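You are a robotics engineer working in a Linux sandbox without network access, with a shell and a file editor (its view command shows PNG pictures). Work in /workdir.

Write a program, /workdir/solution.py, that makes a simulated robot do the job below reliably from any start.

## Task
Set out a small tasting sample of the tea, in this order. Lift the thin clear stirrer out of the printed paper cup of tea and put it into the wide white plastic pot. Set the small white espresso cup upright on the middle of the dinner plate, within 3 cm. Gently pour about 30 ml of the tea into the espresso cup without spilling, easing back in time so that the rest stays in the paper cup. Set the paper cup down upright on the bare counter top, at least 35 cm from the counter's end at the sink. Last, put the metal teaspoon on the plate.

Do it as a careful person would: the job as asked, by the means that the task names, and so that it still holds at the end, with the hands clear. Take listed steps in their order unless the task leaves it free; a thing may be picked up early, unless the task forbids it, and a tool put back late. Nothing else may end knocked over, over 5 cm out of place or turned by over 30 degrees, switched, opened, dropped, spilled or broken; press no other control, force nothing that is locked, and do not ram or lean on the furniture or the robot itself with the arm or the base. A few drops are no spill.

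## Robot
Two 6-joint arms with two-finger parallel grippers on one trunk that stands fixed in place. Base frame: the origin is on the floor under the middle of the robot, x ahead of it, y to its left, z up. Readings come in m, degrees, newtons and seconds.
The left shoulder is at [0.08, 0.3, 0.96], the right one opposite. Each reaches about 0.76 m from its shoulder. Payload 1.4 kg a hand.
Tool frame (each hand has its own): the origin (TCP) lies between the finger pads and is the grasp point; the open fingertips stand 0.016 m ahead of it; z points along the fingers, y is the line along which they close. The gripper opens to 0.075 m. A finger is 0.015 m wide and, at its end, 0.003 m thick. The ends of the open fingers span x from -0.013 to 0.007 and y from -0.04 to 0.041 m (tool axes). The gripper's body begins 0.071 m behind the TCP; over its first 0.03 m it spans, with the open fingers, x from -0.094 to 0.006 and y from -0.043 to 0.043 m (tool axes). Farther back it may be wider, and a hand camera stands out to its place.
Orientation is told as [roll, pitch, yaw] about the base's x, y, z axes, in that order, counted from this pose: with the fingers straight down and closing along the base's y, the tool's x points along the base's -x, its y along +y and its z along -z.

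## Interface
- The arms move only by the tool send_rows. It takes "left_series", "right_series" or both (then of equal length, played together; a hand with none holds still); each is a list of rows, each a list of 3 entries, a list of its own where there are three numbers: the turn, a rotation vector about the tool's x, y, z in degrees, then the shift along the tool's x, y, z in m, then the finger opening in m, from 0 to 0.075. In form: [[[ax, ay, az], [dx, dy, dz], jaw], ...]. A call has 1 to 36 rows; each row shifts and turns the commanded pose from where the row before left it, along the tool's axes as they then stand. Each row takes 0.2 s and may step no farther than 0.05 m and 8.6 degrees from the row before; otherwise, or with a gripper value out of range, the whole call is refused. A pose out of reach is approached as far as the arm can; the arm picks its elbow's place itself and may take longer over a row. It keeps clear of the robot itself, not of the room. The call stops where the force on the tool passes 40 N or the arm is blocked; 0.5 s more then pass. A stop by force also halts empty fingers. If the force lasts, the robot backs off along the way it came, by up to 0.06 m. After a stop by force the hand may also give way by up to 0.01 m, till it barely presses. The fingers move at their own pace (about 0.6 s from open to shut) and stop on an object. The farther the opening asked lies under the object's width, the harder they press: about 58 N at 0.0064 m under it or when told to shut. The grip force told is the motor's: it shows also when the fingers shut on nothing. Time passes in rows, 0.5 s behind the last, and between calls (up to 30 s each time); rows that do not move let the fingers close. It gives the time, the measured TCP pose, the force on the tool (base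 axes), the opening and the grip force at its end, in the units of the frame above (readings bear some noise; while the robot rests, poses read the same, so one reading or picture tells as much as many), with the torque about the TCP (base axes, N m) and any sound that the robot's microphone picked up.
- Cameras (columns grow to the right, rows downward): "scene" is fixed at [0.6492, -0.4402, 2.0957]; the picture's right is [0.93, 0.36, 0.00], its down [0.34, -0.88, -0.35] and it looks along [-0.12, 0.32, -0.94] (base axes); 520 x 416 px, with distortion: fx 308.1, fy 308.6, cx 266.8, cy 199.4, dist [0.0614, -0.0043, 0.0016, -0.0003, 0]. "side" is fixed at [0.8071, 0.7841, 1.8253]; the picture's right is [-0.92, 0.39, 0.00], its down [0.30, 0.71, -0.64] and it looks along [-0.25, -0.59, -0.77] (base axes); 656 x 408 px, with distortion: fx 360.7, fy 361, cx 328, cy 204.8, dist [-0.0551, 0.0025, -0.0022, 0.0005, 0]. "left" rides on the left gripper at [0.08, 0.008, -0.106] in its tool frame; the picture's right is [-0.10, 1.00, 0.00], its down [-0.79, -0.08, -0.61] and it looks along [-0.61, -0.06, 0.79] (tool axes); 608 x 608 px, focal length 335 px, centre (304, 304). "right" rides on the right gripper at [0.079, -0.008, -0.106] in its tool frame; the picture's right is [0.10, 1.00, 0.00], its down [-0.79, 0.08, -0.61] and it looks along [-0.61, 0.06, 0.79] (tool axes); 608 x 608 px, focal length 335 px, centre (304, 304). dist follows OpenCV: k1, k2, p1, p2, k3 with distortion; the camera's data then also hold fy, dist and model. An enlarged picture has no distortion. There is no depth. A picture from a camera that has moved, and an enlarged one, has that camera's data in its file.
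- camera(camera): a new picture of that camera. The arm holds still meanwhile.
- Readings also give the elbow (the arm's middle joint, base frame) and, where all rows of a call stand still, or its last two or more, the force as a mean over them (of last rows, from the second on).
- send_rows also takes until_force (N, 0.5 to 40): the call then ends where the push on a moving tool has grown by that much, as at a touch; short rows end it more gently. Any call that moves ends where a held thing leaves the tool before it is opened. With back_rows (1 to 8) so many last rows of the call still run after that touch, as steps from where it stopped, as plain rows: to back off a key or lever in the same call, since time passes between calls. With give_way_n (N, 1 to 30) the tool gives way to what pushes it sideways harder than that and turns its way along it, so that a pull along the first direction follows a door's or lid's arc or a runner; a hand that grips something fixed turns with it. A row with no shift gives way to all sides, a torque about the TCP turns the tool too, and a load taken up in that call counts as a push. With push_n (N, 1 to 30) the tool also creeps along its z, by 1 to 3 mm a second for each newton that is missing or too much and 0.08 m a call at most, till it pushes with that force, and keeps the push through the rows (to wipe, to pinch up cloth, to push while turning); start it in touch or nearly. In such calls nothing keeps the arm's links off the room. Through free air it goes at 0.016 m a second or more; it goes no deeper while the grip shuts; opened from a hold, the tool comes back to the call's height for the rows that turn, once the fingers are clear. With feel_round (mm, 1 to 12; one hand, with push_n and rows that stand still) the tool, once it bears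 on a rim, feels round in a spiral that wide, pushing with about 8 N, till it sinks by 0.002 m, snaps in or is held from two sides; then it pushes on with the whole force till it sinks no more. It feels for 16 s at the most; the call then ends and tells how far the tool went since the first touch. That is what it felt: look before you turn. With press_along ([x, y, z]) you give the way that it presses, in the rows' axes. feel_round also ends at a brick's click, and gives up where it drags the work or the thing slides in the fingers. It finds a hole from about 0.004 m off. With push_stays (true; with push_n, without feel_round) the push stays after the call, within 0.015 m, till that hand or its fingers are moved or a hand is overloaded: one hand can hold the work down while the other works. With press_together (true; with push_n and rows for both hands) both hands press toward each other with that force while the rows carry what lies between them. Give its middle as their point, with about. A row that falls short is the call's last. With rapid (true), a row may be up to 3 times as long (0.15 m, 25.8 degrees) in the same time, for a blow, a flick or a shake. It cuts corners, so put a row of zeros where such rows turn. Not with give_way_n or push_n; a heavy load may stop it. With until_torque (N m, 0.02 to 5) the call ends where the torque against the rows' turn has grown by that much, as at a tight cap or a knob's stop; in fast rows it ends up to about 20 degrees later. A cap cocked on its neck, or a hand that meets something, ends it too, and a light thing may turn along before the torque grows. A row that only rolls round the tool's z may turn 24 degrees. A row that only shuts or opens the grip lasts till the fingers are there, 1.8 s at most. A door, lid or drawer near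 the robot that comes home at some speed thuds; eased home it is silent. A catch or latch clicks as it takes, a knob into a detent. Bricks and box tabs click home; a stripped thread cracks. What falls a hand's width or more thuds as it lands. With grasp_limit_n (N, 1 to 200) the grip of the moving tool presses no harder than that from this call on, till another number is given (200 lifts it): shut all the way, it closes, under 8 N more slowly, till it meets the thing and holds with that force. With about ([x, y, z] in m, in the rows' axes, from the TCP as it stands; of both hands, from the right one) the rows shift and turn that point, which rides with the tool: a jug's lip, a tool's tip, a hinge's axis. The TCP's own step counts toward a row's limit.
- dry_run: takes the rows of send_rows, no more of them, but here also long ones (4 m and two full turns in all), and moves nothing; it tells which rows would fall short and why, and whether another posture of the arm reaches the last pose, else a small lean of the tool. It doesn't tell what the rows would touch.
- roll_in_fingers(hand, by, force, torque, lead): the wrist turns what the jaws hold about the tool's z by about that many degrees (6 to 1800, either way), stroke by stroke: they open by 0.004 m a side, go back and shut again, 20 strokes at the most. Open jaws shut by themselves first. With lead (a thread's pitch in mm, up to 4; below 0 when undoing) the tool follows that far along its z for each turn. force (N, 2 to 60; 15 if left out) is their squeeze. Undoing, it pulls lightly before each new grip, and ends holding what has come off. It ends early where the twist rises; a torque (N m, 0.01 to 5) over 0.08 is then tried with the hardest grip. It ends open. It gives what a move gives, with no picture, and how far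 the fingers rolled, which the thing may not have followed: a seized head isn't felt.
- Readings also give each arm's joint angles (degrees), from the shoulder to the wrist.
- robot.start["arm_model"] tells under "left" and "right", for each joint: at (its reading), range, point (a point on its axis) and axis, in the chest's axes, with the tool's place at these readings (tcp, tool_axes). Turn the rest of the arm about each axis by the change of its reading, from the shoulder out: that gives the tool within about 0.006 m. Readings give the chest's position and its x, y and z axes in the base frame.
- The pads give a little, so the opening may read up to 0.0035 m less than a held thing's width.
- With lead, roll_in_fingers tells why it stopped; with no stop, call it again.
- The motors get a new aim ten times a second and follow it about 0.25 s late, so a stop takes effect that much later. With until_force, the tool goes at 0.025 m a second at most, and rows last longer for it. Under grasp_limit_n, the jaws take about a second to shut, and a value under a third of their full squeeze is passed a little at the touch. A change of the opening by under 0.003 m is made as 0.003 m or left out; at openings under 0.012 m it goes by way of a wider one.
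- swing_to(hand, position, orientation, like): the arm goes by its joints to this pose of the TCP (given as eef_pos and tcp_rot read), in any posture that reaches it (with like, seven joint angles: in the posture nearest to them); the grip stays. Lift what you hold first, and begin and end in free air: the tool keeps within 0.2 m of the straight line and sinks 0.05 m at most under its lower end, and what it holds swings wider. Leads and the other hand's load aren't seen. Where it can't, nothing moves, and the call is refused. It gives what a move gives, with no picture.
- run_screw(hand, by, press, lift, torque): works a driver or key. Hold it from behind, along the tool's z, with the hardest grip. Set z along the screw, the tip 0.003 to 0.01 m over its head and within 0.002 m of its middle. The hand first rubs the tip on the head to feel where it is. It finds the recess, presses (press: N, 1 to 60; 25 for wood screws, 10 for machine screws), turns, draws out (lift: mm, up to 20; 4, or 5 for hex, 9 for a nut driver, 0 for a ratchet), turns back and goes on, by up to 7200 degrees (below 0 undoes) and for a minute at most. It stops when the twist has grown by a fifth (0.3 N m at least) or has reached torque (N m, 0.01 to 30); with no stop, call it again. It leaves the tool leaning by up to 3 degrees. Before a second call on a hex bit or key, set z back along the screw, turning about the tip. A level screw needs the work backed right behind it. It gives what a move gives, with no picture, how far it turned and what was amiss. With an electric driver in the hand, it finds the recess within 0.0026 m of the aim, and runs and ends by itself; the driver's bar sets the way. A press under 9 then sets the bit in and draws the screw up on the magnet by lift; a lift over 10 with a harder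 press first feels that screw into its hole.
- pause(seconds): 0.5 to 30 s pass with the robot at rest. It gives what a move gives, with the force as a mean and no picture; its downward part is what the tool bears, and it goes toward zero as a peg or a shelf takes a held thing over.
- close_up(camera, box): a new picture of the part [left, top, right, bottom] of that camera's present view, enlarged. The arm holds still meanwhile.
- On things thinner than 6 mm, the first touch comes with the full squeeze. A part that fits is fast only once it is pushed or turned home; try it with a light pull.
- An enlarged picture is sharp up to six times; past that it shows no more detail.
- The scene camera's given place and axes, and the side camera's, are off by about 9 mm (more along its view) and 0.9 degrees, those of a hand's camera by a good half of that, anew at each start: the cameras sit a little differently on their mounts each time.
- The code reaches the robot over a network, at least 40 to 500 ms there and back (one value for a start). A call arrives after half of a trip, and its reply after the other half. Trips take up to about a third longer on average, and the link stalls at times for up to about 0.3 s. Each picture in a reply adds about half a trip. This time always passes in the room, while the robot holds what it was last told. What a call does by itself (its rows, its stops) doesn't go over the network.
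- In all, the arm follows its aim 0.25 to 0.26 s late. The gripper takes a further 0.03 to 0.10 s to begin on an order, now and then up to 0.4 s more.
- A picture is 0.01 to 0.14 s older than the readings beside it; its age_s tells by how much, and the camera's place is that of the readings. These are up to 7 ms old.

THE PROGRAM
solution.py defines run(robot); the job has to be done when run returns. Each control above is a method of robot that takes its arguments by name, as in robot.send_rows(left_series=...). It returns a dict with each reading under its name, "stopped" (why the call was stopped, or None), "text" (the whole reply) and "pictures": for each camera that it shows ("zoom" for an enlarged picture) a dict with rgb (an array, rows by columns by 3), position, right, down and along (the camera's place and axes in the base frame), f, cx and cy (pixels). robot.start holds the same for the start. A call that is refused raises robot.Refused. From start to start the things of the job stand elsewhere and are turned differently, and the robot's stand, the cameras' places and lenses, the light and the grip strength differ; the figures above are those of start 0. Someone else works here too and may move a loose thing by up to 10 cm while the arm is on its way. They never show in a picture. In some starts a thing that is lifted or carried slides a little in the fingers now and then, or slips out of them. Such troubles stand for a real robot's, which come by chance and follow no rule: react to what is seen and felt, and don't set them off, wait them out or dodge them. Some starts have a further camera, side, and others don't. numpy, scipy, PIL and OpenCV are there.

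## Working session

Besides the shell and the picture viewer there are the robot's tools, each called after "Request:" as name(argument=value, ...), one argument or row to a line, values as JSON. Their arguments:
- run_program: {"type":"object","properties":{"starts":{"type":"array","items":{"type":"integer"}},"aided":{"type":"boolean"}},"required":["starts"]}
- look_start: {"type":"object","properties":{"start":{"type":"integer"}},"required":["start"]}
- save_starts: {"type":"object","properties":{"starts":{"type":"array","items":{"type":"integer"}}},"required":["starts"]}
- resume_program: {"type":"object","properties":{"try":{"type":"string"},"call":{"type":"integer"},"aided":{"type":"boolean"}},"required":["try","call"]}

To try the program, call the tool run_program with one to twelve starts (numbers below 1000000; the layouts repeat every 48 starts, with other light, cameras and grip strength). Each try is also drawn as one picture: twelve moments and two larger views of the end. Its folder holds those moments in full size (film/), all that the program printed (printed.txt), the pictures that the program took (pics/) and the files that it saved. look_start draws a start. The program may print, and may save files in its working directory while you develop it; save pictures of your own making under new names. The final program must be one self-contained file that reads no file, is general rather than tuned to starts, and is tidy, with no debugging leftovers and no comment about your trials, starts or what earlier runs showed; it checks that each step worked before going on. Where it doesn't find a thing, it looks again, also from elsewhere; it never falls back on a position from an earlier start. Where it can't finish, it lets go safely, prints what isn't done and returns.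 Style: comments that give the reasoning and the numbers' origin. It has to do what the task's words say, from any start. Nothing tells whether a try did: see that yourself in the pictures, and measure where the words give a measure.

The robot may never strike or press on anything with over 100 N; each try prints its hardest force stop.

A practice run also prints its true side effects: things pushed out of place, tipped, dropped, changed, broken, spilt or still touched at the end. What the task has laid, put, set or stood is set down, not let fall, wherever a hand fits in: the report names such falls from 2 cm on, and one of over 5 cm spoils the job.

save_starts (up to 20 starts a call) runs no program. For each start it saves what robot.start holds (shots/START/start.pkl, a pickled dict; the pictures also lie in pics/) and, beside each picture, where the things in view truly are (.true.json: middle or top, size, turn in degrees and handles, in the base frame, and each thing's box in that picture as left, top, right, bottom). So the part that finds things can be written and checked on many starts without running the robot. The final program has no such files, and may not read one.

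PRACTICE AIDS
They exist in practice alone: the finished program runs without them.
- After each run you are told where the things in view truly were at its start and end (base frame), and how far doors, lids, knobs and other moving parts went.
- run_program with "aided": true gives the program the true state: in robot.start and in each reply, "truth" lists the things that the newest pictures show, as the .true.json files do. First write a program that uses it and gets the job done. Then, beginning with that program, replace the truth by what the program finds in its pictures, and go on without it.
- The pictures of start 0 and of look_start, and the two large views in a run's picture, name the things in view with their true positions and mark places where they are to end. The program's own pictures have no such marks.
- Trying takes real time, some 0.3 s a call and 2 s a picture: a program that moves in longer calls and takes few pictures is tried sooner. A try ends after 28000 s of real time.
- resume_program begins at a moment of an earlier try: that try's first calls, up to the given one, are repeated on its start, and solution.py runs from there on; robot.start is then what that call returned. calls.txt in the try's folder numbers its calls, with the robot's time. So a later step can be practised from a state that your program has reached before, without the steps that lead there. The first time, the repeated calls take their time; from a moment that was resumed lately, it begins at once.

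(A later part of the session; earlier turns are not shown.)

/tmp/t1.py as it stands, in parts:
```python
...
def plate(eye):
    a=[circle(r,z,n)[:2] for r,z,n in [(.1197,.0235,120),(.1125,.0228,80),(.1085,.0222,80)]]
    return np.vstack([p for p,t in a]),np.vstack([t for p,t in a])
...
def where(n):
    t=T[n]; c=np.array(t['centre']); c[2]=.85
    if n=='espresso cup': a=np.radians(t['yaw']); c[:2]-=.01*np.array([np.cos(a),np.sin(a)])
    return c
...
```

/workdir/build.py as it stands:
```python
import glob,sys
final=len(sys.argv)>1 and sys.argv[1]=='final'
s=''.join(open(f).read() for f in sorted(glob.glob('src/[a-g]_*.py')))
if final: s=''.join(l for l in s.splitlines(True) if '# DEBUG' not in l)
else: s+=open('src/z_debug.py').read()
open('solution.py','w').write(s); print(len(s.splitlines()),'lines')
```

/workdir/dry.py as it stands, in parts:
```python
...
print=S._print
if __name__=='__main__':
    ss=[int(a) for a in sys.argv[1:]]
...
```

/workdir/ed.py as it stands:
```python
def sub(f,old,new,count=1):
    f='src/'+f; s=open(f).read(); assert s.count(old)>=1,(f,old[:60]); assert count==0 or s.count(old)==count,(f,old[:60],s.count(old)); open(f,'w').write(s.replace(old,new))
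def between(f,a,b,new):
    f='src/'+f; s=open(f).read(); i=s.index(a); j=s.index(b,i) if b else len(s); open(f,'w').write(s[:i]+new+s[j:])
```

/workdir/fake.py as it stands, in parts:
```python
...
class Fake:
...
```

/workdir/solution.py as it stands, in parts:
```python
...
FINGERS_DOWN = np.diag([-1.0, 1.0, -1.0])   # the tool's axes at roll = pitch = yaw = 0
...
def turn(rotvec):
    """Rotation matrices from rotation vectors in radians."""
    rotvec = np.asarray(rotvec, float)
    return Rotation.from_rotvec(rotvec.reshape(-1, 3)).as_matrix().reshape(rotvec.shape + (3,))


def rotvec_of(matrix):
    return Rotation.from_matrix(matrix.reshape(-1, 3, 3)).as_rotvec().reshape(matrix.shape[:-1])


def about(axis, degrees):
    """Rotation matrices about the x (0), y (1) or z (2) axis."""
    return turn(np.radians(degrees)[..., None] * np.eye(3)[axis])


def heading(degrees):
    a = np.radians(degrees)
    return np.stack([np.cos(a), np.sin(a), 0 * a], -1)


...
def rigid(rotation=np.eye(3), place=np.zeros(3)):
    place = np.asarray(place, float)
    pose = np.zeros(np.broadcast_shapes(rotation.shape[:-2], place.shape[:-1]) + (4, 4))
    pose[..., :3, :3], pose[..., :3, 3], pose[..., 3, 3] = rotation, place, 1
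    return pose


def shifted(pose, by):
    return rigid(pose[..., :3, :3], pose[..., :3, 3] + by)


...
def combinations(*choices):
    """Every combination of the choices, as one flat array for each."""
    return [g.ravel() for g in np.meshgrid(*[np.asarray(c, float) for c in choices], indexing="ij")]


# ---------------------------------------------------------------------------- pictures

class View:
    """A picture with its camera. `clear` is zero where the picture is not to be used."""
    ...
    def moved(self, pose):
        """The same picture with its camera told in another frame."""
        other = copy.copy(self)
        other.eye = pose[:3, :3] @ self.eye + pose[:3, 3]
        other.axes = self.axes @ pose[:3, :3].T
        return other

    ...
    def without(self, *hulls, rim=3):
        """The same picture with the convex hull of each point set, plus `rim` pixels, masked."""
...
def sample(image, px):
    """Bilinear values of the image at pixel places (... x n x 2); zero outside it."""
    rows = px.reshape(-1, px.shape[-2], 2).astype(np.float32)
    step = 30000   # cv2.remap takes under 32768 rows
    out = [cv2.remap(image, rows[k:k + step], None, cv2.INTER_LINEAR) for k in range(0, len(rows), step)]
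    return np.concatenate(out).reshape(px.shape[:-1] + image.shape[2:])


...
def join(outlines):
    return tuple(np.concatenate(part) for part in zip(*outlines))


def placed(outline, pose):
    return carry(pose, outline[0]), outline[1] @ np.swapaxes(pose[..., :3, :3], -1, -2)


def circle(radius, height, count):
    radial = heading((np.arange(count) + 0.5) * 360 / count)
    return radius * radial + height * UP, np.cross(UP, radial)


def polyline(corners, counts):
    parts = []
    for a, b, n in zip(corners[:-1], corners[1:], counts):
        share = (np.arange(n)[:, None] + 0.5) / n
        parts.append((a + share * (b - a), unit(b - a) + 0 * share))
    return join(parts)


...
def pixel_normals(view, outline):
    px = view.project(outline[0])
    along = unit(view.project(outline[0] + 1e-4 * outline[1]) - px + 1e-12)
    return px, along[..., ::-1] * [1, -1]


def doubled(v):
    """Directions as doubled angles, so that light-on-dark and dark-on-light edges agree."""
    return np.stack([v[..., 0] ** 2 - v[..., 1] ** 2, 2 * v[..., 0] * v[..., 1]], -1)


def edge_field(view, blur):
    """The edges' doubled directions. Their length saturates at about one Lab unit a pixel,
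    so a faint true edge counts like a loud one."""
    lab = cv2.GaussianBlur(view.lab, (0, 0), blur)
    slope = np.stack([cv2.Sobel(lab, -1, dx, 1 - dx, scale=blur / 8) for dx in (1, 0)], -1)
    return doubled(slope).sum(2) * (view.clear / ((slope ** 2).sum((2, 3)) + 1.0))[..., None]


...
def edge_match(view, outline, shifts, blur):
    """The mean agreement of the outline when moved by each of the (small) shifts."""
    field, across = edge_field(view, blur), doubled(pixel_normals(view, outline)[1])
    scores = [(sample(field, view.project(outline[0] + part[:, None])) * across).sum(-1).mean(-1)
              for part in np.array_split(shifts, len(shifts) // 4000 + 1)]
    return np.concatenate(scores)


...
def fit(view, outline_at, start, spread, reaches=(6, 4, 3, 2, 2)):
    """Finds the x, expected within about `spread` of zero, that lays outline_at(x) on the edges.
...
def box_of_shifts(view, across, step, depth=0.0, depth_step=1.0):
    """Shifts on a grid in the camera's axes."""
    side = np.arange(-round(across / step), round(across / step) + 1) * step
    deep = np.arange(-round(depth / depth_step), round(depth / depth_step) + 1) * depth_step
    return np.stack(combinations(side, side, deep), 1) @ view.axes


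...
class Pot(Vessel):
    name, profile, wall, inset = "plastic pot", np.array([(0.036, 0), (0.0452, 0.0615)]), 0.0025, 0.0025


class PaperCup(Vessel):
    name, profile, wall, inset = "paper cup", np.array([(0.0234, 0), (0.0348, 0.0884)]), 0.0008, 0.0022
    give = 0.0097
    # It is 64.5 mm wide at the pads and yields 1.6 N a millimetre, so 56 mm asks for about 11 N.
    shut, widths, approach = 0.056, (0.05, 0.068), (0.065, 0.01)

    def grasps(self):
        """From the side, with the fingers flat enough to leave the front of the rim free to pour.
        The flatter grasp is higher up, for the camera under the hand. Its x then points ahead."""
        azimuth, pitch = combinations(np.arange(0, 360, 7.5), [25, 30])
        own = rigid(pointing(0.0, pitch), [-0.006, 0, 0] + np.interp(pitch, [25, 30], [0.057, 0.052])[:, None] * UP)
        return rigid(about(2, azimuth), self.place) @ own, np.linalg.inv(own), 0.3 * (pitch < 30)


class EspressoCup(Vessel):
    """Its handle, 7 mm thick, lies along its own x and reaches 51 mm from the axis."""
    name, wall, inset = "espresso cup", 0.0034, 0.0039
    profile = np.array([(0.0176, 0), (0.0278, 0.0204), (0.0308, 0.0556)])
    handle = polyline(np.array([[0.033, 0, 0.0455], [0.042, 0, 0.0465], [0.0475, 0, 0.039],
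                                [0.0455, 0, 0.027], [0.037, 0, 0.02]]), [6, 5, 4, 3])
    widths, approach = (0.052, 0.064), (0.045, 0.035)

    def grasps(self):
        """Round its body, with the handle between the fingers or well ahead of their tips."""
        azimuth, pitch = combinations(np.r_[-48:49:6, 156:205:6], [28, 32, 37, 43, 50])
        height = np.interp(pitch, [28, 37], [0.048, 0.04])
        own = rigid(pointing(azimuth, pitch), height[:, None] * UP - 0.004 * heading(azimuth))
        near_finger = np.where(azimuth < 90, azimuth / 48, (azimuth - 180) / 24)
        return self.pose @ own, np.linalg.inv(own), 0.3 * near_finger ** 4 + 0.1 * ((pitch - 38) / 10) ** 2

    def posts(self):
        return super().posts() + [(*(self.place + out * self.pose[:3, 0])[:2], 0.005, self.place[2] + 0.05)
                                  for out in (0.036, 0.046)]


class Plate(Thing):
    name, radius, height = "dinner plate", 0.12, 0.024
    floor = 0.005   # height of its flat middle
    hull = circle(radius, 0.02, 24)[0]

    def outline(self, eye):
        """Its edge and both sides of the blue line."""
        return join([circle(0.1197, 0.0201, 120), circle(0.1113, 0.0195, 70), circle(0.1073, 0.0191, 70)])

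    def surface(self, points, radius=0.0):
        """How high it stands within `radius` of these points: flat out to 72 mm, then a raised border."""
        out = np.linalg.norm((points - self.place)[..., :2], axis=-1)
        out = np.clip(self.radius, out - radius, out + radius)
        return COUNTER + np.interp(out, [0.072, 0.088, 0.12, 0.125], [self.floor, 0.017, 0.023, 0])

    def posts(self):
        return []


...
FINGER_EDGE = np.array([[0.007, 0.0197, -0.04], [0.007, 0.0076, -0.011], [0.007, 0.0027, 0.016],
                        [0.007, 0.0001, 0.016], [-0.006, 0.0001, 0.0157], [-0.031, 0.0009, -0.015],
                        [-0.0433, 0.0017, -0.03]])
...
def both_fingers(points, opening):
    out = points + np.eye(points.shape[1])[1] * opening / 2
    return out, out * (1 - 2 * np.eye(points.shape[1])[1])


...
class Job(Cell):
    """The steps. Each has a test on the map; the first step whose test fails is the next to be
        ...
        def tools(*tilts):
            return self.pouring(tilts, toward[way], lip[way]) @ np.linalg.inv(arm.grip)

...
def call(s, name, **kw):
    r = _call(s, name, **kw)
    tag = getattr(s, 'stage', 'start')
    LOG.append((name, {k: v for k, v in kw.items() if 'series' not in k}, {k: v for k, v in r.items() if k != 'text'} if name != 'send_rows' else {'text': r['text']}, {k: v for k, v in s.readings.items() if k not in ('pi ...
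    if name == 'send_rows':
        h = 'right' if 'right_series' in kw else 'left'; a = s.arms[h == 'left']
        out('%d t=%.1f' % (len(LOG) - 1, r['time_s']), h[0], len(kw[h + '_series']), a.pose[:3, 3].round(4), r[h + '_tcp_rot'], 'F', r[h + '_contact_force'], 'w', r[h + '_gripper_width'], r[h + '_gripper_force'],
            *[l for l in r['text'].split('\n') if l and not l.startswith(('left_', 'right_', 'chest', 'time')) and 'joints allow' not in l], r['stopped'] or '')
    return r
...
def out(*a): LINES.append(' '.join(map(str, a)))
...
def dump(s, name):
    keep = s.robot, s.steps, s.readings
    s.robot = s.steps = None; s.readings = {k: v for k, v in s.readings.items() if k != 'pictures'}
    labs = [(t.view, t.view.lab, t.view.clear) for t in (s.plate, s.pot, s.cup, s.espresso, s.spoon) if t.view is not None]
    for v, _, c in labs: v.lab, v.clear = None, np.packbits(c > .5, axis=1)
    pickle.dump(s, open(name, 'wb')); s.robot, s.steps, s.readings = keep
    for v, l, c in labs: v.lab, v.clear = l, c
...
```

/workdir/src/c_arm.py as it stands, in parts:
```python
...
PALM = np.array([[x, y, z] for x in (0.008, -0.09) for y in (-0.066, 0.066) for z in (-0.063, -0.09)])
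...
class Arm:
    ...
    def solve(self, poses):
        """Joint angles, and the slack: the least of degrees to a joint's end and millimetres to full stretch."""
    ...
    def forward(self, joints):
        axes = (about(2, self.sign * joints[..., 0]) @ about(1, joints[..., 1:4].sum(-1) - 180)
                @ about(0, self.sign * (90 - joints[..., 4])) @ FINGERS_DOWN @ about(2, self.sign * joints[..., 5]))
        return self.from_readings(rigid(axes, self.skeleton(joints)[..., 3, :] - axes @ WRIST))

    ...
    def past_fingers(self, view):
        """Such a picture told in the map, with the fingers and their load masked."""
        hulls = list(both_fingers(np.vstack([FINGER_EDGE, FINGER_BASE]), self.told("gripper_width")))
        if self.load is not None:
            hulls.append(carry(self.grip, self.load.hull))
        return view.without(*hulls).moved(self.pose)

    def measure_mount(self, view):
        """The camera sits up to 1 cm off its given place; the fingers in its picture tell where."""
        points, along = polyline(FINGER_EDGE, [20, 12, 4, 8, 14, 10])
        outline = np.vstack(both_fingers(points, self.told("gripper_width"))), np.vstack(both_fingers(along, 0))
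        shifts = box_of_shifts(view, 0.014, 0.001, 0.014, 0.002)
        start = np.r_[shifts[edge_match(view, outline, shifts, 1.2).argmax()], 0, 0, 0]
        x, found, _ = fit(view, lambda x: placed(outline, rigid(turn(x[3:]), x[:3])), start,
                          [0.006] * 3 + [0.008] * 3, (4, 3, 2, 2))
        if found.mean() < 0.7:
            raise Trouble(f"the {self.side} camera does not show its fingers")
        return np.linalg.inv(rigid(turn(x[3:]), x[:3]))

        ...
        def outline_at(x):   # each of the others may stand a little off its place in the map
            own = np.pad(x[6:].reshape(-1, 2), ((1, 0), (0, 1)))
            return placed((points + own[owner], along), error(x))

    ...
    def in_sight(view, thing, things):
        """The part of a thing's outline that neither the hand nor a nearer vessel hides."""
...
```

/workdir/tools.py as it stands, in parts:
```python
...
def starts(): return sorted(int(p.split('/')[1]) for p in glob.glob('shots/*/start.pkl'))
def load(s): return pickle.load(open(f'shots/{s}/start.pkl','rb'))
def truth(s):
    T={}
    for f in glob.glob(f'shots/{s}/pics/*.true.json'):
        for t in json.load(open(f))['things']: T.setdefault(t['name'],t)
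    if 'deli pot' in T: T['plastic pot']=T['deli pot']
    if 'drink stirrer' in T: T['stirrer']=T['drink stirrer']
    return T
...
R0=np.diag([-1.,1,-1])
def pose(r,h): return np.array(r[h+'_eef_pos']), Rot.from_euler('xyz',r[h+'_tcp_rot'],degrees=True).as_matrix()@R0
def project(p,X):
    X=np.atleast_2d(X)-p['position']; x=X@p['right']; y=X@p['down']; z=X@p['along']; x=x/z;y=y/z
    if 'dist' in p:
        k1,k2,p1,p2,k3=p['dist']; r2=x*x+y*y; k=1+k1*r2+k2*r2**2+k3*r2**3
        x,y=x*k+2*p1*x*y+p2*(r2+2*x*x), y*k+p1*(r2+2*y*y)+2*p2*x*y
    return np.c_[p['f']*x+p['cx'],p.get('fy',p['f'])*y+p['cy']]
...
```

View /workdir/pics/m.jpg

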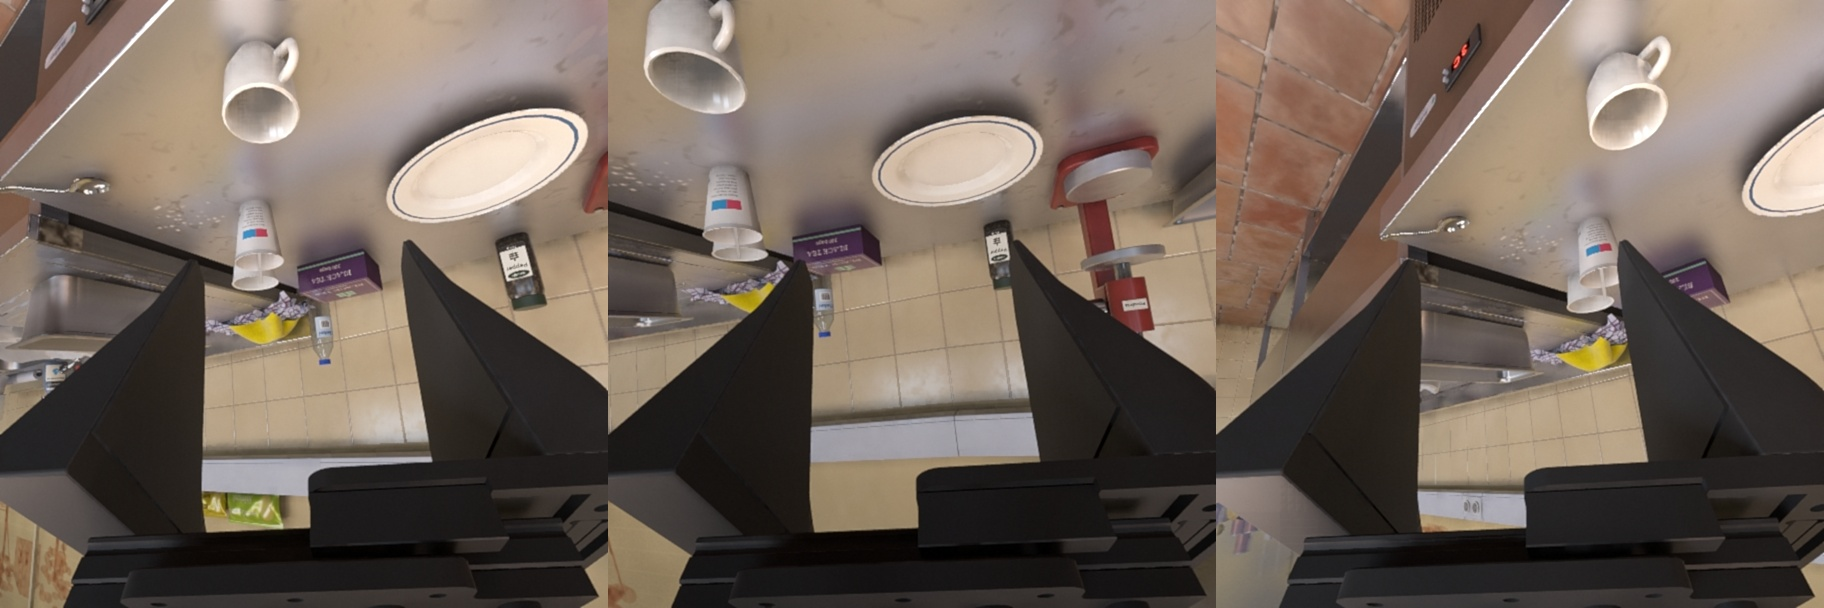

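```bash
cd /workdir && python build.py >/dev/null && cat > t.py <<'E'
import tools, lg, numpy as np, cv2
import solution as S
from solution import *
print=S._print
def reading(r,side):
    return rigid(Rotation.from_euler("xyz", r[side+"_tcp_rot"], degrees=True).as_matrix() @ FINGERS_DOWN, r[side+"_eef_pos"])
def mount(view,w):
    points, along = polyline(FINGER_EDGE, [20, 12, 4, 8, 14, 10])
    outline = np.vstack(both_fingers(points, w)), np.vstack(both_fingers(along, 0))
    shifts = box_of_shifts(view, 0.014, 0.001, 0.014, 0.002)
    m=edge_match(view, outline, shifts, 1.2)
    start = np.r_[shifts[m.argmax()], 0, 0, 0]
    x, found, _ = fit(view, lambda x: placed(outline, rigid(turn(x[3:]), x[:3])), start,[0.006] * 3 + [0.008] * 3, (4, 3, 2, 2))
    return x,found,placed(outline, rigid(turn(x[3:]), x[:3])),start,m.max()
L=lg.log('019_start4'); ims=[]
for n in range(len(L)):
    if L[n][0]=='camera' and L[n][1]['camera']=='left':
        v=View(lg.pic(L,n)).moved(np.linalg.inv(reading(L[n][3],'left')))
        x,f,o,st,m=mount(v,L[n][3]['left_gripper_width']); print(n,(st*1000).round(1),round(m,2),(x[:3]*1000).round(1),np.degrees(x[3:]).round(2),f.mean().round(2))
        im=cv2.resize(v.rgb[:,:,::-1],None,fx=1.5,fy=1.5); im=(255*(im/255)**.6).astype(np.uint8)
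        for u,k in zip(v.project(o[0]),f): cv2.circle(im,(int((u[0]+.5)*1.5),int((u[1]+.5)*1.5)),2,(0,255,0) if k>.5 else (0,0,255),-1)
        ims.append(im[300:])
cv2.imwrite('pics/m.jpg',np.hstack(ims[:2]))
res=[]
for s in tools.starts():
    st=tools.load(s)
    for side in ('left','right'):
        v=View(st['pictures'][side]).moved(np.linalg.inv(reading(st,side)))
        x,f,o,_,m=mount(v,st[side+'_gripper_width']); res.append(np.r_[x[:3]*1000,np.degrees(x[3:]),f.mean(),m])
res=np.array(res); print(res.mean(0).round(2),res.std(0).round(2),np.sort(res[:,6])[:30].round(2))
E
python t.py
```

```text
27 [12.6  0.3 -8.   0.   0.   0. ] 0.54 [ 13.5  -0.1 -12.2] [-0.14 -0.1   0.16] 0.68
29 [ 7.8 -5.3 -4.5  0.   0.   0. ] 0.53 [ 8.4 -5.  -3.3] [ 0.04  0.05 -0.02] 0.61
31 [ 7.8 -5.3 -4.5  0.   0.   0. ] 0.48 [ 8.  -5.  -2.8] [ 0.08  0.05 -0.05] 0.54
[-0.67 -0.28 -0.71  0.04  0.02 -0.01  0.94  0.84] [4.84 3.25 4.99 0.21 0.12 0.14 0.04 0.05] [0.66 0.8  0.86 0.87 0.88 0.88 0.89 0.89 0.89 0.89 0.89 0.9  0.9  0.9  0.91 0.91 0.91 0.91 0.91 0.91 0.92 0.92 0.92 0.92 0.92 0.92 0.92 0.92 0.92 0.92]
```

View /workdir/pics/m.jpg

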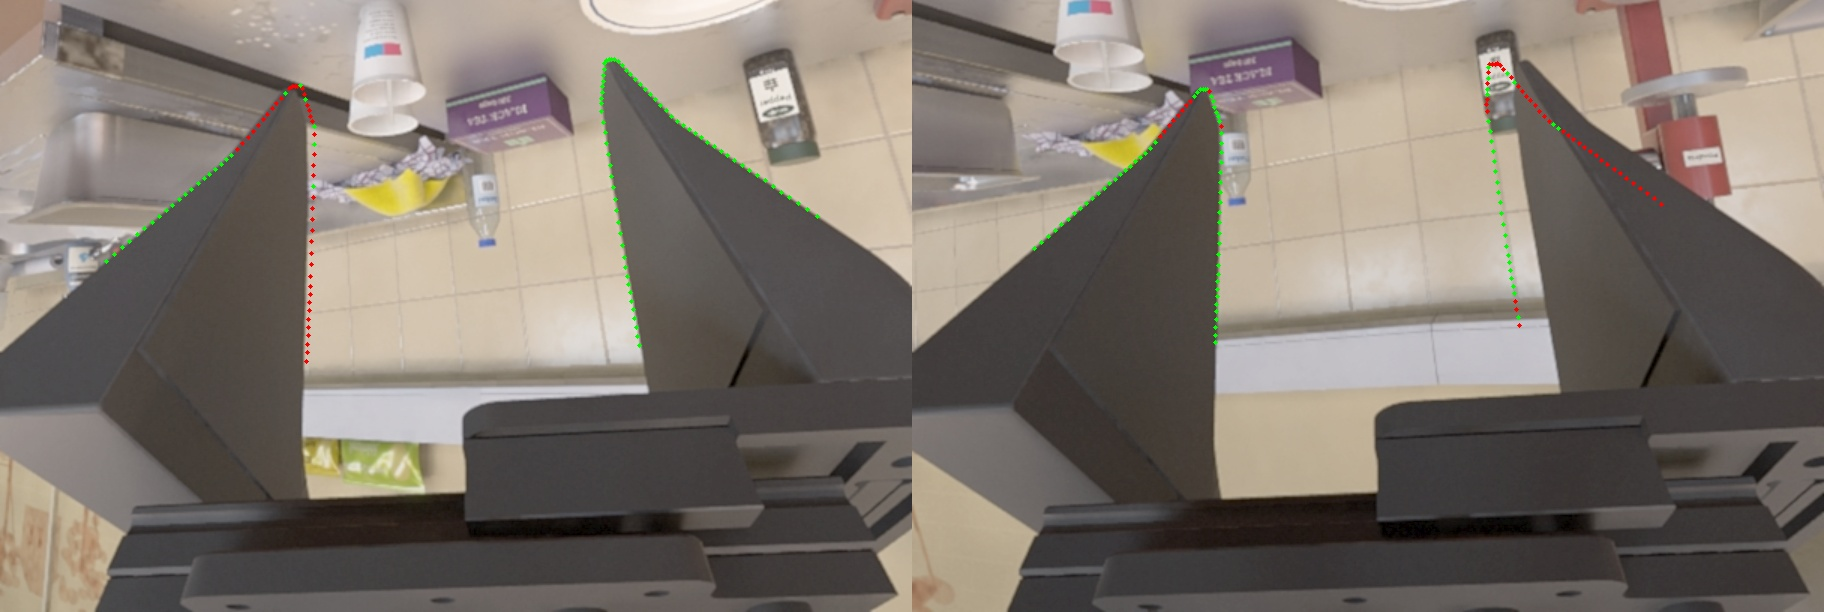

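```bash
cd /workdir && sed -i 's/box_of_shifts(view, 0.014, 0.001, 0.014, 0.002)/box_of_shifts(view, 0.014, 0.001, 0.032, 0.002)/; s/\[0.006\] \* 3 + \[0.008\] \* 3/[0.008] * 3 + [0.008] * 3/' t.py && cat >> t.py <<'E'
al=res[:,:3]@np.array([-.61,0,.79]); print(np.sort(al).round(0)); print(np.sort(res[:,1]).round(0)[[0,1,2,-3,-2,-1]], np.sort(res[:,:3]@np.array([-.79,0,-.61])).round(0)[[0,1,2,-3,-2,-1]])
E
time python t.py
```

```text
27 [ 13.9  -0.6 -14.6   0.    0.    0. ] 0.89 [ 14.4  -0.6 -14.7] [ 0.17  0.03 -0.09] 0.96
29 [ 15.2  -0.5 -16.2   0.    0.    0. ] 0.89 [ 14.6  -0.8 -14.4] [ 0.21  0.01 -0.17] 0.96
31 [ 13.9  -0.6 -14.6   0.    0.    0. ] 0.89 [ 14.2  -0.7 -14.2] [ 0.18  0.09 -0.13] 0.97
[-0.67 -0.28 -0.74  0.04  0.02 -0.02  0.94  0.84] [4.88 3.25 5.1  0.21 0.12 0.14 0.03 0.05] [0.8  0.86 0.88 0.88 0.88 0.88 0.89 0.89 0.89 0.9  0.9  0.9  0.9  0.91 0.91 0.91 0.91 0.91 0.91 0.91 0.91 0.92 0.92 0.92 0.92 0.92 0.92 0.92 0.92 0.92]
[-20. -14. -13. -13. -12. -12. -11. -11. -10. -10.  -9.  -8.  -8.  -8.  -7.  -7.  -7.  -7.  -6.  -5.  -5.  -5.  -4.  -4.  -4.  -4.  -4.  -4.  -4.  -4.  -4.  -4.  -3.  -3.  -3.  -3.  -3.  -2.  -2.
  -2.  -2.  -2.  -2.  -2.  -2.  -1.  -1.  -1.  -1.  -1.  -1.  -1.  -1.  -1.  -1.  -1.  -0.  -0.   0.   0.   0.   1.   1.   1.   1.   1.   1.   1.   1.   2.   2.   2.   3.   3.   3.   3.   4.   4.
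   4.   4.   4.   5.   5.   5.   5.   5.   5.   5.   5.   5.   6.   6.   6.   6.   6.   6.   7.   7.   7.   7.   7.   7.   8.   8.   8.   8.   9.   9.  10.  13.  13.  15.]
[-8. -8. -7.  7.  7.  8.] [-7. -6. -5.  7.  7. 10.]
real	0m41.795s
user	0m38.752s
sys	0m5.304s
```

```bash
cd /workdir && python - <<'E'
from ed import *
sub('c_arm.py','''"""The camera sits up to 1 cm off its given place; the fingers in its picture tell where."""''','''"""The camera sits up to 1 cm beside its given place and 2 cm before or behind it; the fingers in its picture tell."""''')
sub('c_arm.py','box_of_shifts(view, 0.014, 0.001, 0.014, 0.002)','box_of_shifts(view, 0.014, 0.001, 0.03, 0.002)')
sub('c_arm.py','[0.006] * 3 + [0.008] * 3, (4, 3, 2, 2))\n        if found.mean() < 0.7:','[0.008] * 6, (4, 3, 2, 2))\n        if found.mean() < 0.8:')
E
python build.py >/dev/null; cat > em.py <<'E'
"""per-picture true tool poses of the probe runs, with their information"""
import sys,pickle,tools,lg,fake,numpy as np,cv2
import solution as S
from solution import *
print=S._print
def jac(arm,q):
    "6x6: (shift, turn about the TCP in room axes) per radian of each joint"
    T=arm.forward(q); D=arm.forward(q+0.01*np.eye(6))
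    return np.c_[D[:,:3,3]-T[:3,3],rotvec_of(D[:,:3,:3]@T[:3,:3].T)].T/np.radians(.01)
def fit2(view, outline_at, start, spread, reaches):
    x,found,seen=fit(view,outline_at,start,spread,reaches)
    px,normal=pixel_normals(view,outline_at(x))
    slope=np.stack([((view.project(outline_at(x+d)[0])-px)*normal).sum(1) for d in .01*np.diag(spread)],1)/.01/np.array(spread)
    return x,found,seen,(slope.T*(.25*found))@slope
def analyse(run):
    start=int(run.split('start')[1]); T=tools.truth(start); L=lg.log(run); rec,mp=pickle.load(open(f'runs/{run}/rec.pkl','rb'))
    job=S.Job(fake.Fake(start)); side=rec[0]['side']; arm=job.arms[side=='left']
    c=lambda n:np.array(T[n]['centre'])
    ey=T['espresso cup']['yaw']
    job.plate.pose=rigid(place=[*c('dinner plate')[:2],.85]); job.pot.pose=rigid(place=[*c('plastic pot')[:2],.85]); job.cup.pose=rigid(place=[*c('paper cup')[:2],.85]); job.espresso.pose=rigid(about(2,ey),[*(c('espresso cup')-.01*heading(ey))[:2],.85])
    things=[job.plate,job.pot,job.cup,job.espresso]
    print('map error',[((mp[t.name][:3,3]-t.place)[:2]*1000).round(1) for t in things])
    e=np.zeros(6); P=np.diag(np.radians([.7,.7,1,2.5,2.5,2.5]))**2; Q=np.diag([.003]*3+[np.radians(.8)]*3)**2; out=[]
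    for r in rec:
        n=r['n']; job.readings=L[n][3]; arm.mount=r['mount']; R=arm.reading(); q=np.delete(job.readings[side+'_joint angles'],2).astype(float); q=arm.solve(R)[0]
        H=jac(arm,q); m=H@e; Sg=H@P@H.T+Q
        view=arm.past_fingers(View(lg.pic(L,n)).moved(np.linalg.inv(R)).moved(arm.mount).without(PALM)); tcp=R[:3,3]
        def err(x): return shifted(rigid(turn(x[...,3:6]),x[...,:3])@rigid(place=-tcp),tcp)
        v0=view.moved(err(m)); ol=[arm.in_sight(v0,t,things) for t in things]; O=join(ol); own=np.concatenate([np.full(len(o[0]),k) for k,o in enumerate(ol)])
        if len(O[0])<60: continue
        A=np.linalg.cholesky(Sg); at=lambda z:placed(O,np.linalg.inv(err(m+A@z)))
        px=view.project(at(np.zeros(6))[0]); G=np.stack([(view.project(at(d)[0])-px).ravel() for d in .01*np.eye(6)],1)/.01/np.sqrt(len(px))
        _,sv,Vt=np.linalg.svd(G,full_matrices=False); G=(G@Vt.T*np.sqrt(len(px))).reshape(-1,2,6)
        ax=[np.linspace(-3,3,min(2*int(3*s/2.5)+1,61)) if s>.84 else [0] for s in sv[:3]]; Z=np.stack(combinations(*ax),1)
        field=edge_field(view,2.0); nrm=doubled(pixel_normals(view,at(np.zeros(6)))[1])
        sc=np.concatenate([(sample(field,px[::2]+np.einsum('pij,nj->npi',G[::2,:,:3],z))*nrm[::2]).sum(-1).mean(-1) for z in np.array_split(Z,len(Z)//4000+1)])
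        best=None
        for k in np.argsort(-sc)[:40:8]:
            z,f,seen,I=fit2(view,at,Vt[:3].T@Z[k],[3.]*6,(8,6,4,3,2,2))
            if best is None or f.sum()>best[1].sum(): best=z,f,seen,I
        z,f,seen,I=best; x=m+A@z; Ai=np.linalg.inv(A); I=Ai.T@I@Ai; share=f.sum()/seen.sum()
        C=np.linalg.inv(I+np.linalg.inv(9*Sg))
        print(n,r['tag'],q.round(),'share %.2f'%share,len(f),'z %.1f'%np.linalg.norm(z),(x[:3]*1000).round(1),np.degrees(x[3:]).round(1),'sd',(np.sqrt(np.diag(C))*[1e3,1e3,1e3,57,57,57]).round(1))
        if share>.7:
            K=P@H.T@np.linalg.inv(Sg+C); e=e+K@(x-m); P=P-K@H@P
            out.append(dict(n=n,tag=r['tag'],q=q,x=x,C=C,H=H,R=R,cmd=arm.solve(r['command'])[0],mount=arm.mount))
    print('dq',np.degrees(e).round(2)); pickle.dump(out,open(f'runs/{run}/em.pkl','wb'))
if __name__=='__main__':
    for run in sys.argv[1:]: analyse(run)
E
time python em.py 019_start16 019_start1
```

```text
map error [array([28.4, 16.1]), array([29.5, 17.5]), array([30. , 17.1]), array([30.4, 15.4])]
28 far [-30. -25. 138.  13.  97. -26.] share 0.81 542 z 3.3 [  5.3   7.8 -14.9] [ 4.9  1.5 -0.6] sd [0.6 0.2 0.4 0.1 0.1 0.1]
30 near+1 [-28. -23. 136.  17. 100. -22.] share 0.80 478 z 2.0 [  4.9   8.3 -13.4] [ 4.3  1.8 -0.5] sd [0.6 0.2 0.4 0.1 0.1 0.1]
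32 near-1 [-31. -25. 140.  11.  95. -28.] share 0.76 511 z 1.8 [  6.3   9.4 -15.1] [ 4.7  1.6 -0.3] sd [0.4 0.2 0.3 0.1 0.1 0.1]
34 far [-51. -35. 130.  38.  84.  64.] share 0.84 313 z 1.8 [  6.7  10.  -11.9] [ 5.2  0.4 -0.6] sd [0.5 0.7 0.9 0.3 0.2 0.1]
36 far [-55. -36. 152.   6.  42.  40.] share 0.85 384 z 2.5 [ 8.3  7.8 -7.7] [ 6.   1.1 -0.1] sd [0.6 0.8 0.6 0.1 0.1 0.1]
38 far [-94. -30. 150.  20.  26. -26.] share 0.75 476 z 3.2 [14.1 12.9 -3.4] [ 6.6 -3.3  0.1] sd [1.  0.4 0.4 0.1 0.1 0.1]
40 far [ -87.  -34.  145.   57.   25. -117.] share 0.81 592 z 4.0 [13.7 14.2 -1.2] [ 6.5 -2.2 -0.8] sd [0.8 0.4 0.4 0.1 0.1 0.1]
42 near+1 [ -86.  -33.  142.   61.   28. -114.] share 0.79 598 z 4.0 [14.9 14.8 -1.5] [ 6.4 -2.  -1. ] sd [0.8 0.4 0.4 0.1 0.1 0.1]
44 near-1 [ -88.  -36.  146.   54.   23. -118.] share 0.82 603 z 3.7 [14.3 14.4 -1.9] [ 6.4 -2.3 -0.5] sd [0.8 0.4 0.4 0.1 0.1 0.1]
46 far [-117.  -18.  107.   87.   36. -114.] share 0.80 620 z 4.3 [20.4 12.4 -3.2] [ 4.8 -5.1 -1.4] sd [1.1 0.8 0.9 0.1 0.1 0.1]
48 far [-87.  -3.  85.  87.  62. -52.] share 0.87 581 z 1.9 [14.1 13.6 -3.3] [ 5.9 -2.5 -2.1] sd [0.8 0.6 1.  0.1 0.1 0.1]
50 far [-30.  -3.  91.  70. 100. -48.] share 0.91 282 z 2.2 [ 2.6  9.5 -7.2] [ 4.5  1.6 -2. ] sd [0.5 0.6 1.4 0.2 0.2 0.1]
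52 far [-30.  -5. 115.  34.  76. -58.] share 0.85 517 z 2.7 [ 2.2  9.9 -9.8] [ 4.9  2.3 -1.2] sd [0.2 0.2 0.3 0.1 0.1 0.1]
54 near+1 [-29.  -4. 112.  38.  80. -54.] share 0.86 514 z 2.8 [ 1.3  8.2 -9.1] [ 4.8  2.3 -1.4] sd [0.2 0.2 0.4 0.1 0.1 0.1]
56 near-1 [-32.  -6. 115.  33.  74. -60.] share 0.83 518 z 2.1 [  2.8  10.8 -10.5] [ 5.   2.4 -1.1] sd [0.2 0.2 0.3 0.1 0.1 0.1]
58 far [ -35.  -37.  125.   70.   73. -112.] share 0.96 294 z 2.1 [ 2.1 12.7 -9.8] [ 4.5  1.9 -1.8] sd [0.6 0.5 1.1 0.2 0.1 0.1]
60 far [ 21. -17. 107.  68. 146. -23.] share 0.91 519 z 4.0 [ 5.5 -1.  -8.1] [ 1.   2.8 -1. ] sd [0.5 0.7 1.1 0.1 0.1 0.1]
62 far [ -7.   2. 100.  39. 102.  38.] share 0.93 421 z 4.0 [ 1.4  2.4 -8.6] [ 3.   3.1 -0.8] sd [0.3 0.6 0.3 0.1 0.1 0.1]
64 far [ 13.  18.  80.  62. 118.  71.] share 0.81 526 z 5.3 [-2.8 -5.1 -5.3] [ 1.7  2.9 -1.3] sd [0.6 0.5 0.4 0.1 0.1 0.1]
66 near+1 [ 15.  19.  76.  66. 121.  75.] share 0.93 559 z 5.2 [ 0.8 -5.3 -7. ] [ 1.2  3.3 -1.8] sd [0.5 0.5 0.3 0.1 0.1 0.1]
68 near-1 [ 12.  18.  80.  61. 115.  69.] share 0.92 511 z 4.2 [ 0.4 -2.5 -7.7] [ 1.4  3.4 -1.5] sd [0.5 0.5 0.3 0.1 0.1 0.1]
70 far [ 54.  -0.  82.  84. 130. 102.] share 0.91 436 z 5.4 [  3.2 -10.6 -10.9] [-1.6  2.5 -1.6] sd [1.4 1.7 1.2 0.1 0.1 0.2]
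72 far [-10. -41. 117.  68. 124.  71.] share 0.84 336 z 1.9 [  1.8   4.3 -10.7] [ 3.   2.1 -0.9] sd [0.8 1.3 1.3 0.3 0.2 0.1]
74 far [-18. -32. 102.  87.  91.  45.] share 0.90 500 z 1.6 [ 1.3  7.5 -3.8] [ 3.6  2.7 -1.9] sd [0.5 1.3 1.3 0.1 0.1 0.1]
76 far [-60. -18. 108.  65.  37.  11.] share 0.96 529 z 2.3 [8.2 7.9 1. ] [ 6.3  0.7 -0.9] sd [0.4 0.6 0.9 0.1 0.1 0.1]
78 near+1 [-58. -17. 106.  69.  41.  15.] share 0.97 562 z 2.0 [7.5 7.4 1.7] [ 6.2  0.9 -1.4] sd [0.4 0.6 0.9 0.1 0.1 0.1]
80 near-1 [-61. -19. 110.  63.  35.   9.] share 0.94 504 z 2.4 [8.5 8.2 1.7] [ 6.4  0.7 -0.9] sd [0.4 0.6 1.  0.1 0.1 0.1]
82 far [-57.  -8. 141. -12.  45. -84.] share 0.81 514 z 2.8 [  9.2  12.2 -13.7] [ 6.2  1.1 -0.1] sd [0.3 0.6 0.5 0.1 0.1 0.1]
84 far [ 12. -28. 149.   6. 130.  -2.] share 0.83 479 z 4.1 [  5.7  -2.7 -13.2] [1.7 2.7 0.1] sd [0.4 0.6 0.3 0.1 0.1 0.1]
86 far [ 31.  -1. 109.  38. 141.  97.] share 0.88 568 z 5.0 [  3.8  -8.2 -12.4] [ 0.2  2.8 -0.5] sd [0.8 0.6 0.4 0.1 0.1 0.1]
88 far [ 56. -19. 133.  74. 161.  57.] share 0.76 479 z 4.7 [ 6.5 -8.2 -3.2] [-1.2  2.  -1.2] sd [0.6 1.  0.7 0.1 0.1 0.1]
90 near+1 [ 58. -18. 131.  78. 165.  61.] share 0.75 456 z 5.2 [ 9.  -7.4  0.5] [-1.1  2.3 -1.5] sd [0.8 1.  0.8 0.1 0.1 0.1]
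92 near-1 [ 57. -19. 133.  74. 162.  57.] share 0.74 470 z 4.4 [ 6.3 -7.4 -3.1] [-1.4  1.9 -1.3] sd [0.7 1.  0.7 0.1 0.1 0.1]
94 far [ 13. -64. 149.  61. 134. 110.] share 0.87 329 z 3.9 [  2.3  -2.2 -12.8] [ 1.6  1.9 -0.4] sd [0.7 1.5 0.9 0.3 0.2 0.1]
96 far [ 23. -59. 146.  66. 137. 117.] share 0.89 367 z 3.8 [  1.5  -5.  -11.2] [ 1.1  1.8 -0.7] sd [0.5 1.2 0.8 0.2 0.1 0.1]
98 far [-74.   3.  89.  37.  29. -91.] share 0.88 558 z 3.0 [  9.3   9.6 -11.9] [ 6.9 -0.5  0.1] sd [0.9 0.7 0.8 0.1 0.1 0.1]
dq [ 0.12  1.78 -0.84  2.86 -1.61  2.77]
map error [array([-20.2,   0.5]), array([-22.5,  -0.1]), array([-21.3,  -0.1]), array([-20.5,   1. ])]
26 far [-15. -14. 131.  13. 102. -16.] share 0.82 382 z 1.4 [-2.   1.2 -1.5] [-1.9  2.   2.5] sd [0.6 0.6 0.5 0.1 0.1 0.2]
28 near+1 [-14. -13. 128.  17. 105. -12.] share 0.85 362 z 0.4 [-2.1  0.9 -1.1] [-1.8  2.1  2.6] sd [0.5 0.5 0.4 0.1 0.1 0.2]
30 near-1 [-17. -15. 132.  11.  99. -18.] share 0.81 371 z 0.7 [-1.2  3.1 -1.8] [-2.   1.9  2.6] sd [0.5 0.5 0.4 0.1 0.1 0.1]
32 far [  4.  14. 111.  -3. 104.  47.] share 0.93 244 z 1.8 [-2.5 -2.  -3.3] [-3.7  1.6  1.9] sd [0.5 0.6 0.6 0.1 0.1 0.1]
34 far [-9. 27. 78. 38. 90. 13.] share 0.92 323 z 0.9 [-1.4  1.3 -0.5] [-2.2  1.2  3.2] sd [0.2 0.3 0.2 0.1 0.1 0.1]
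36 far [  2.  31.  46.  67. 120. -26.] share 0.91 319 z 0.9 [0.9 1.8 0.6] [-2.   2.7  2.7] sd [0.6 0.6 0.6 0.1 0.2 0.1]
38 far [ 18.   1.  81.  55. 133.   9.] share 0.90 365 z 1.2 [-0.5  0.9  0.8] [-3.2  2.7  2.1] sd [0.5 0.9 1.  0.1 0.1 0.1]
40 near+1 [ 20.   3.  78.  59. 137.  13.] share 0.93 359 z 1.1 [-0.8  0.7  1.4] [-3.2  2.8  2.1] sd [0.6 0.9 1.  0.1 0.1 0.1]
42 near-1 [ 17.   1.  82.  54. 131.   8.] share 0.90 377 z 1.2 [-0.8  2.4  0.9] [-3.2  2.6  2.4] sd [0.5 0.8 0.9 0.1 0.1 0.1]
44 far [ 19.   5.  77.  81.  93. -60.] share 0.98 225 z 1.0 [1.7 2.6 1.8] [-1.9  0.5  3.7] sd [0.6 1.1 1.7 0.4 0.2 0.1]
46 far [-17. -13.  96.  57.  54. -94.] share 0.98 246 z 0.3 [0.8 2.6 0.1] [-2.2 -0.6  2.5] sd [0.6 1.3 1.3 0.3 0.2 0.2]
48 far [-61.   6.  84.  53.  60. -68.] share 0.89 398 z 1.6 [ 1.1  2.3 -3.9] [-1.   0.8  2.9] sd [1.  0.8 1.3 0.1 0.2 0.1]
50 far [-40.   2.  76.  78.  66.  32.] share 0.93 481 z 1.5 [-2.2 -1.8 -2.6] [-1.2  0.1  3.1] sd [0.5 0.7 0.9 0.1 0.1 0.1]
52 near+1 [-38.   3.  74.  81.  70.  35.] share 0.92 494 z 1.3 [-2.6 -1.6 -2.4] [-1.   0.1  3.3] sd [0.5 0.7 0.9 0.1 0.1 0.1]
54 near-1 [-41.   1.  78.  75.  64.  29.] share 0.92 468 z 0.8 [-1.7 -0.2 -2.8] [-1.2  0.1  3.2] sd [0.6 0.7 0.9 0.1 0.1 0.1]
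56 far [-33.  29.  38.  76.  72. -50.] share 0.96 512 z 0.8 [ 0.1 -0.5 -1.4] [-1.4  0.8  2.8] sd [0.5 0.4 0.5 0.1 0.1 0.1]
58 far [-38.  37.  70.  23.  50. -64.] share 0.81 298 z 1.4 [ 2.8  3.8 -1.2] [-2.5  0.8  2.8] sd [0.4 0.5 0.3 0.1 0.2 0.3]
60 far [-37.   7. 129. -14.  43. -72.] share 0.79 294 z 1.5 [-0.6  3.7 -0.5] [-2.7 -0.1  0.9] sd [0.4 0.3 0.2 0.1 0.1 0.1]
62 far [-48. -37. 145.   6.  59. -68.] share 0.86 410 z 1.5 [ 1.3  4.8 -1.1] [-2.3  1.4  1.4] sd [0.6 0.8 0.7 0.1 0.1 0.1]
64 near+1 [-46. -36. 143.  10.  63. -65.] share 0.84 420 z 1.2 [ 0.3  3.4 -0.9] [-2.2  1.6  1.3] sd [0.5 0.8 0.7 0.1 0.1 0.1]
66 near-1 [-49. -38. 147.   5.  58. -71.] share 0.86 417 z 1.5 [ 1.5  5.  -1.4] [-2.3  1.4  1.3] sd [0.6 0.8 0.7 0.1 0.1 0.1]
68 far [-76. -26. 111.  51.  42. -74.] share 0.86 670 z 1.4 [ 0.7  2.3 -3.1] [-1.6  0.7  1.9] sd [0.6 0.9 0.8 0.1 0.1 0.1]
70 far [-38. -16. 121.  36.  36.  34.] share 0.91 440 z 1.4 [-0.4 -1.2 -3.2] [-2.3 -1.2  1.5] sd [0.5 0.4 0.8 0.1 0.1 0.1]
72 far [  2. -27. 112.  50.  81.  71.] share 0.96 549 z 1.4 [-1.6 -2.1 -3.7] [-3.  -0.1  2.5] sd [0.5 0.6 0.9 0.1 0.1 0.1]
74 far [ 45. -21.  97.  63. 126.  95.] share 0.93 434 z 1.7 [-1.2 -0.2 -3.5] [-4.5  0.3  2.3] sd [0.7 1.3 1.2 0.1 0.1 0.1]
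76 near+1 [ 48. -20.  95.  67. 130.  99.] share 0.93 460 z 1.6 [-1.5 -0.3 -3.3] [-4.5  0.4  2.3] sd [0.7 1.1 1.2 0.1 0.1 0.1]
78 near-1 [ 45. -22.  99.  61. 125.  94.] share 0.92 424 z 1.7 [-1.5  1.4 -3.1] [-4.5  0.2  2.5] sd [0.7 1.5 1.3 0.2 0.1 0.2]
80 far [25. 13. 64. 64. 95. 91.] share 0.98 259 z 1.5 [-2.6 -0.6 -4.6] [-3.4 -0.2  3.3] sd [1.4 1.4 1.5 0.2 0.2 0.2]
82 far [ 26.  29.  76.  21. 136.  61.] share 0.91 285 z 1.5 [-2.4  0.2 -2.4] [-4.1  2.3  2. ] sd [3.8 1.  1.  0.1 0.4 0.3]
84 far [ 29.   5. 123.  14. 143. -14.] share 0.91 441 z 1.1 [0.2 0.2 1.7] [-3.8  2.6  2. ] sd [0.4 0.2 0.3 0.1 0.1 0.1]
86 far [ 57. -28. 154.   0. 132.  70.] share 0.83 217 z 3.0 [-0.9  3.9  0.3] [-5.  -0.   0.6] sd [1.2 1.9 1.2 0.2 0.1 0.3]
88 near+1 [ 59. -27. 152.   4. 136.  73.] share 0.83 231 z 2.2 [ 0.8 -6.5 -0.5] [-4.4 -0.2  1.9] sd [1.1 1.4 1.  0.2 0.1 0.2]
90 near-1 [ 56. -29. 156.  -1. 131.  68.] share 0.87 203 z 1.6 [-1.5  0.8 -1. ] [-4.9 -0.3  1.4] sd [1.4 4.1 1.5 0.2 0.2 0.5]
92 far [  6. -30. 153.   2. 124. 100.] share 0.92 324 z 0.9 [-3.5  1.4 -5.3] [-3.2  2.5  2.2] sd [0.5 0.5 0.5 0.1 0.2 0.1]
94 far [-14. -40. 159.  -4.  72.  75.] share 0.89 556 z 0.7 [-1.2  0.4 -6. ] [-3.3  0.2  1.6] sd [0.4 0.3 0.4 0.1 0.1 0.1]
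96 far [-10.  52.  28.  76.  88.  54.] share 0.92 321 z 1.3 [-1.5  1.2 -1.5] [-1.4  0.9  3.8] sd [0.3 0.3 0.5 0.1 0.1 0.1]
dq [ 0.45  0.34 -0.33  0.85  0.31 -3.56]
real	0m18.615s
user	0m18.846s
sys	0m0.352s
```

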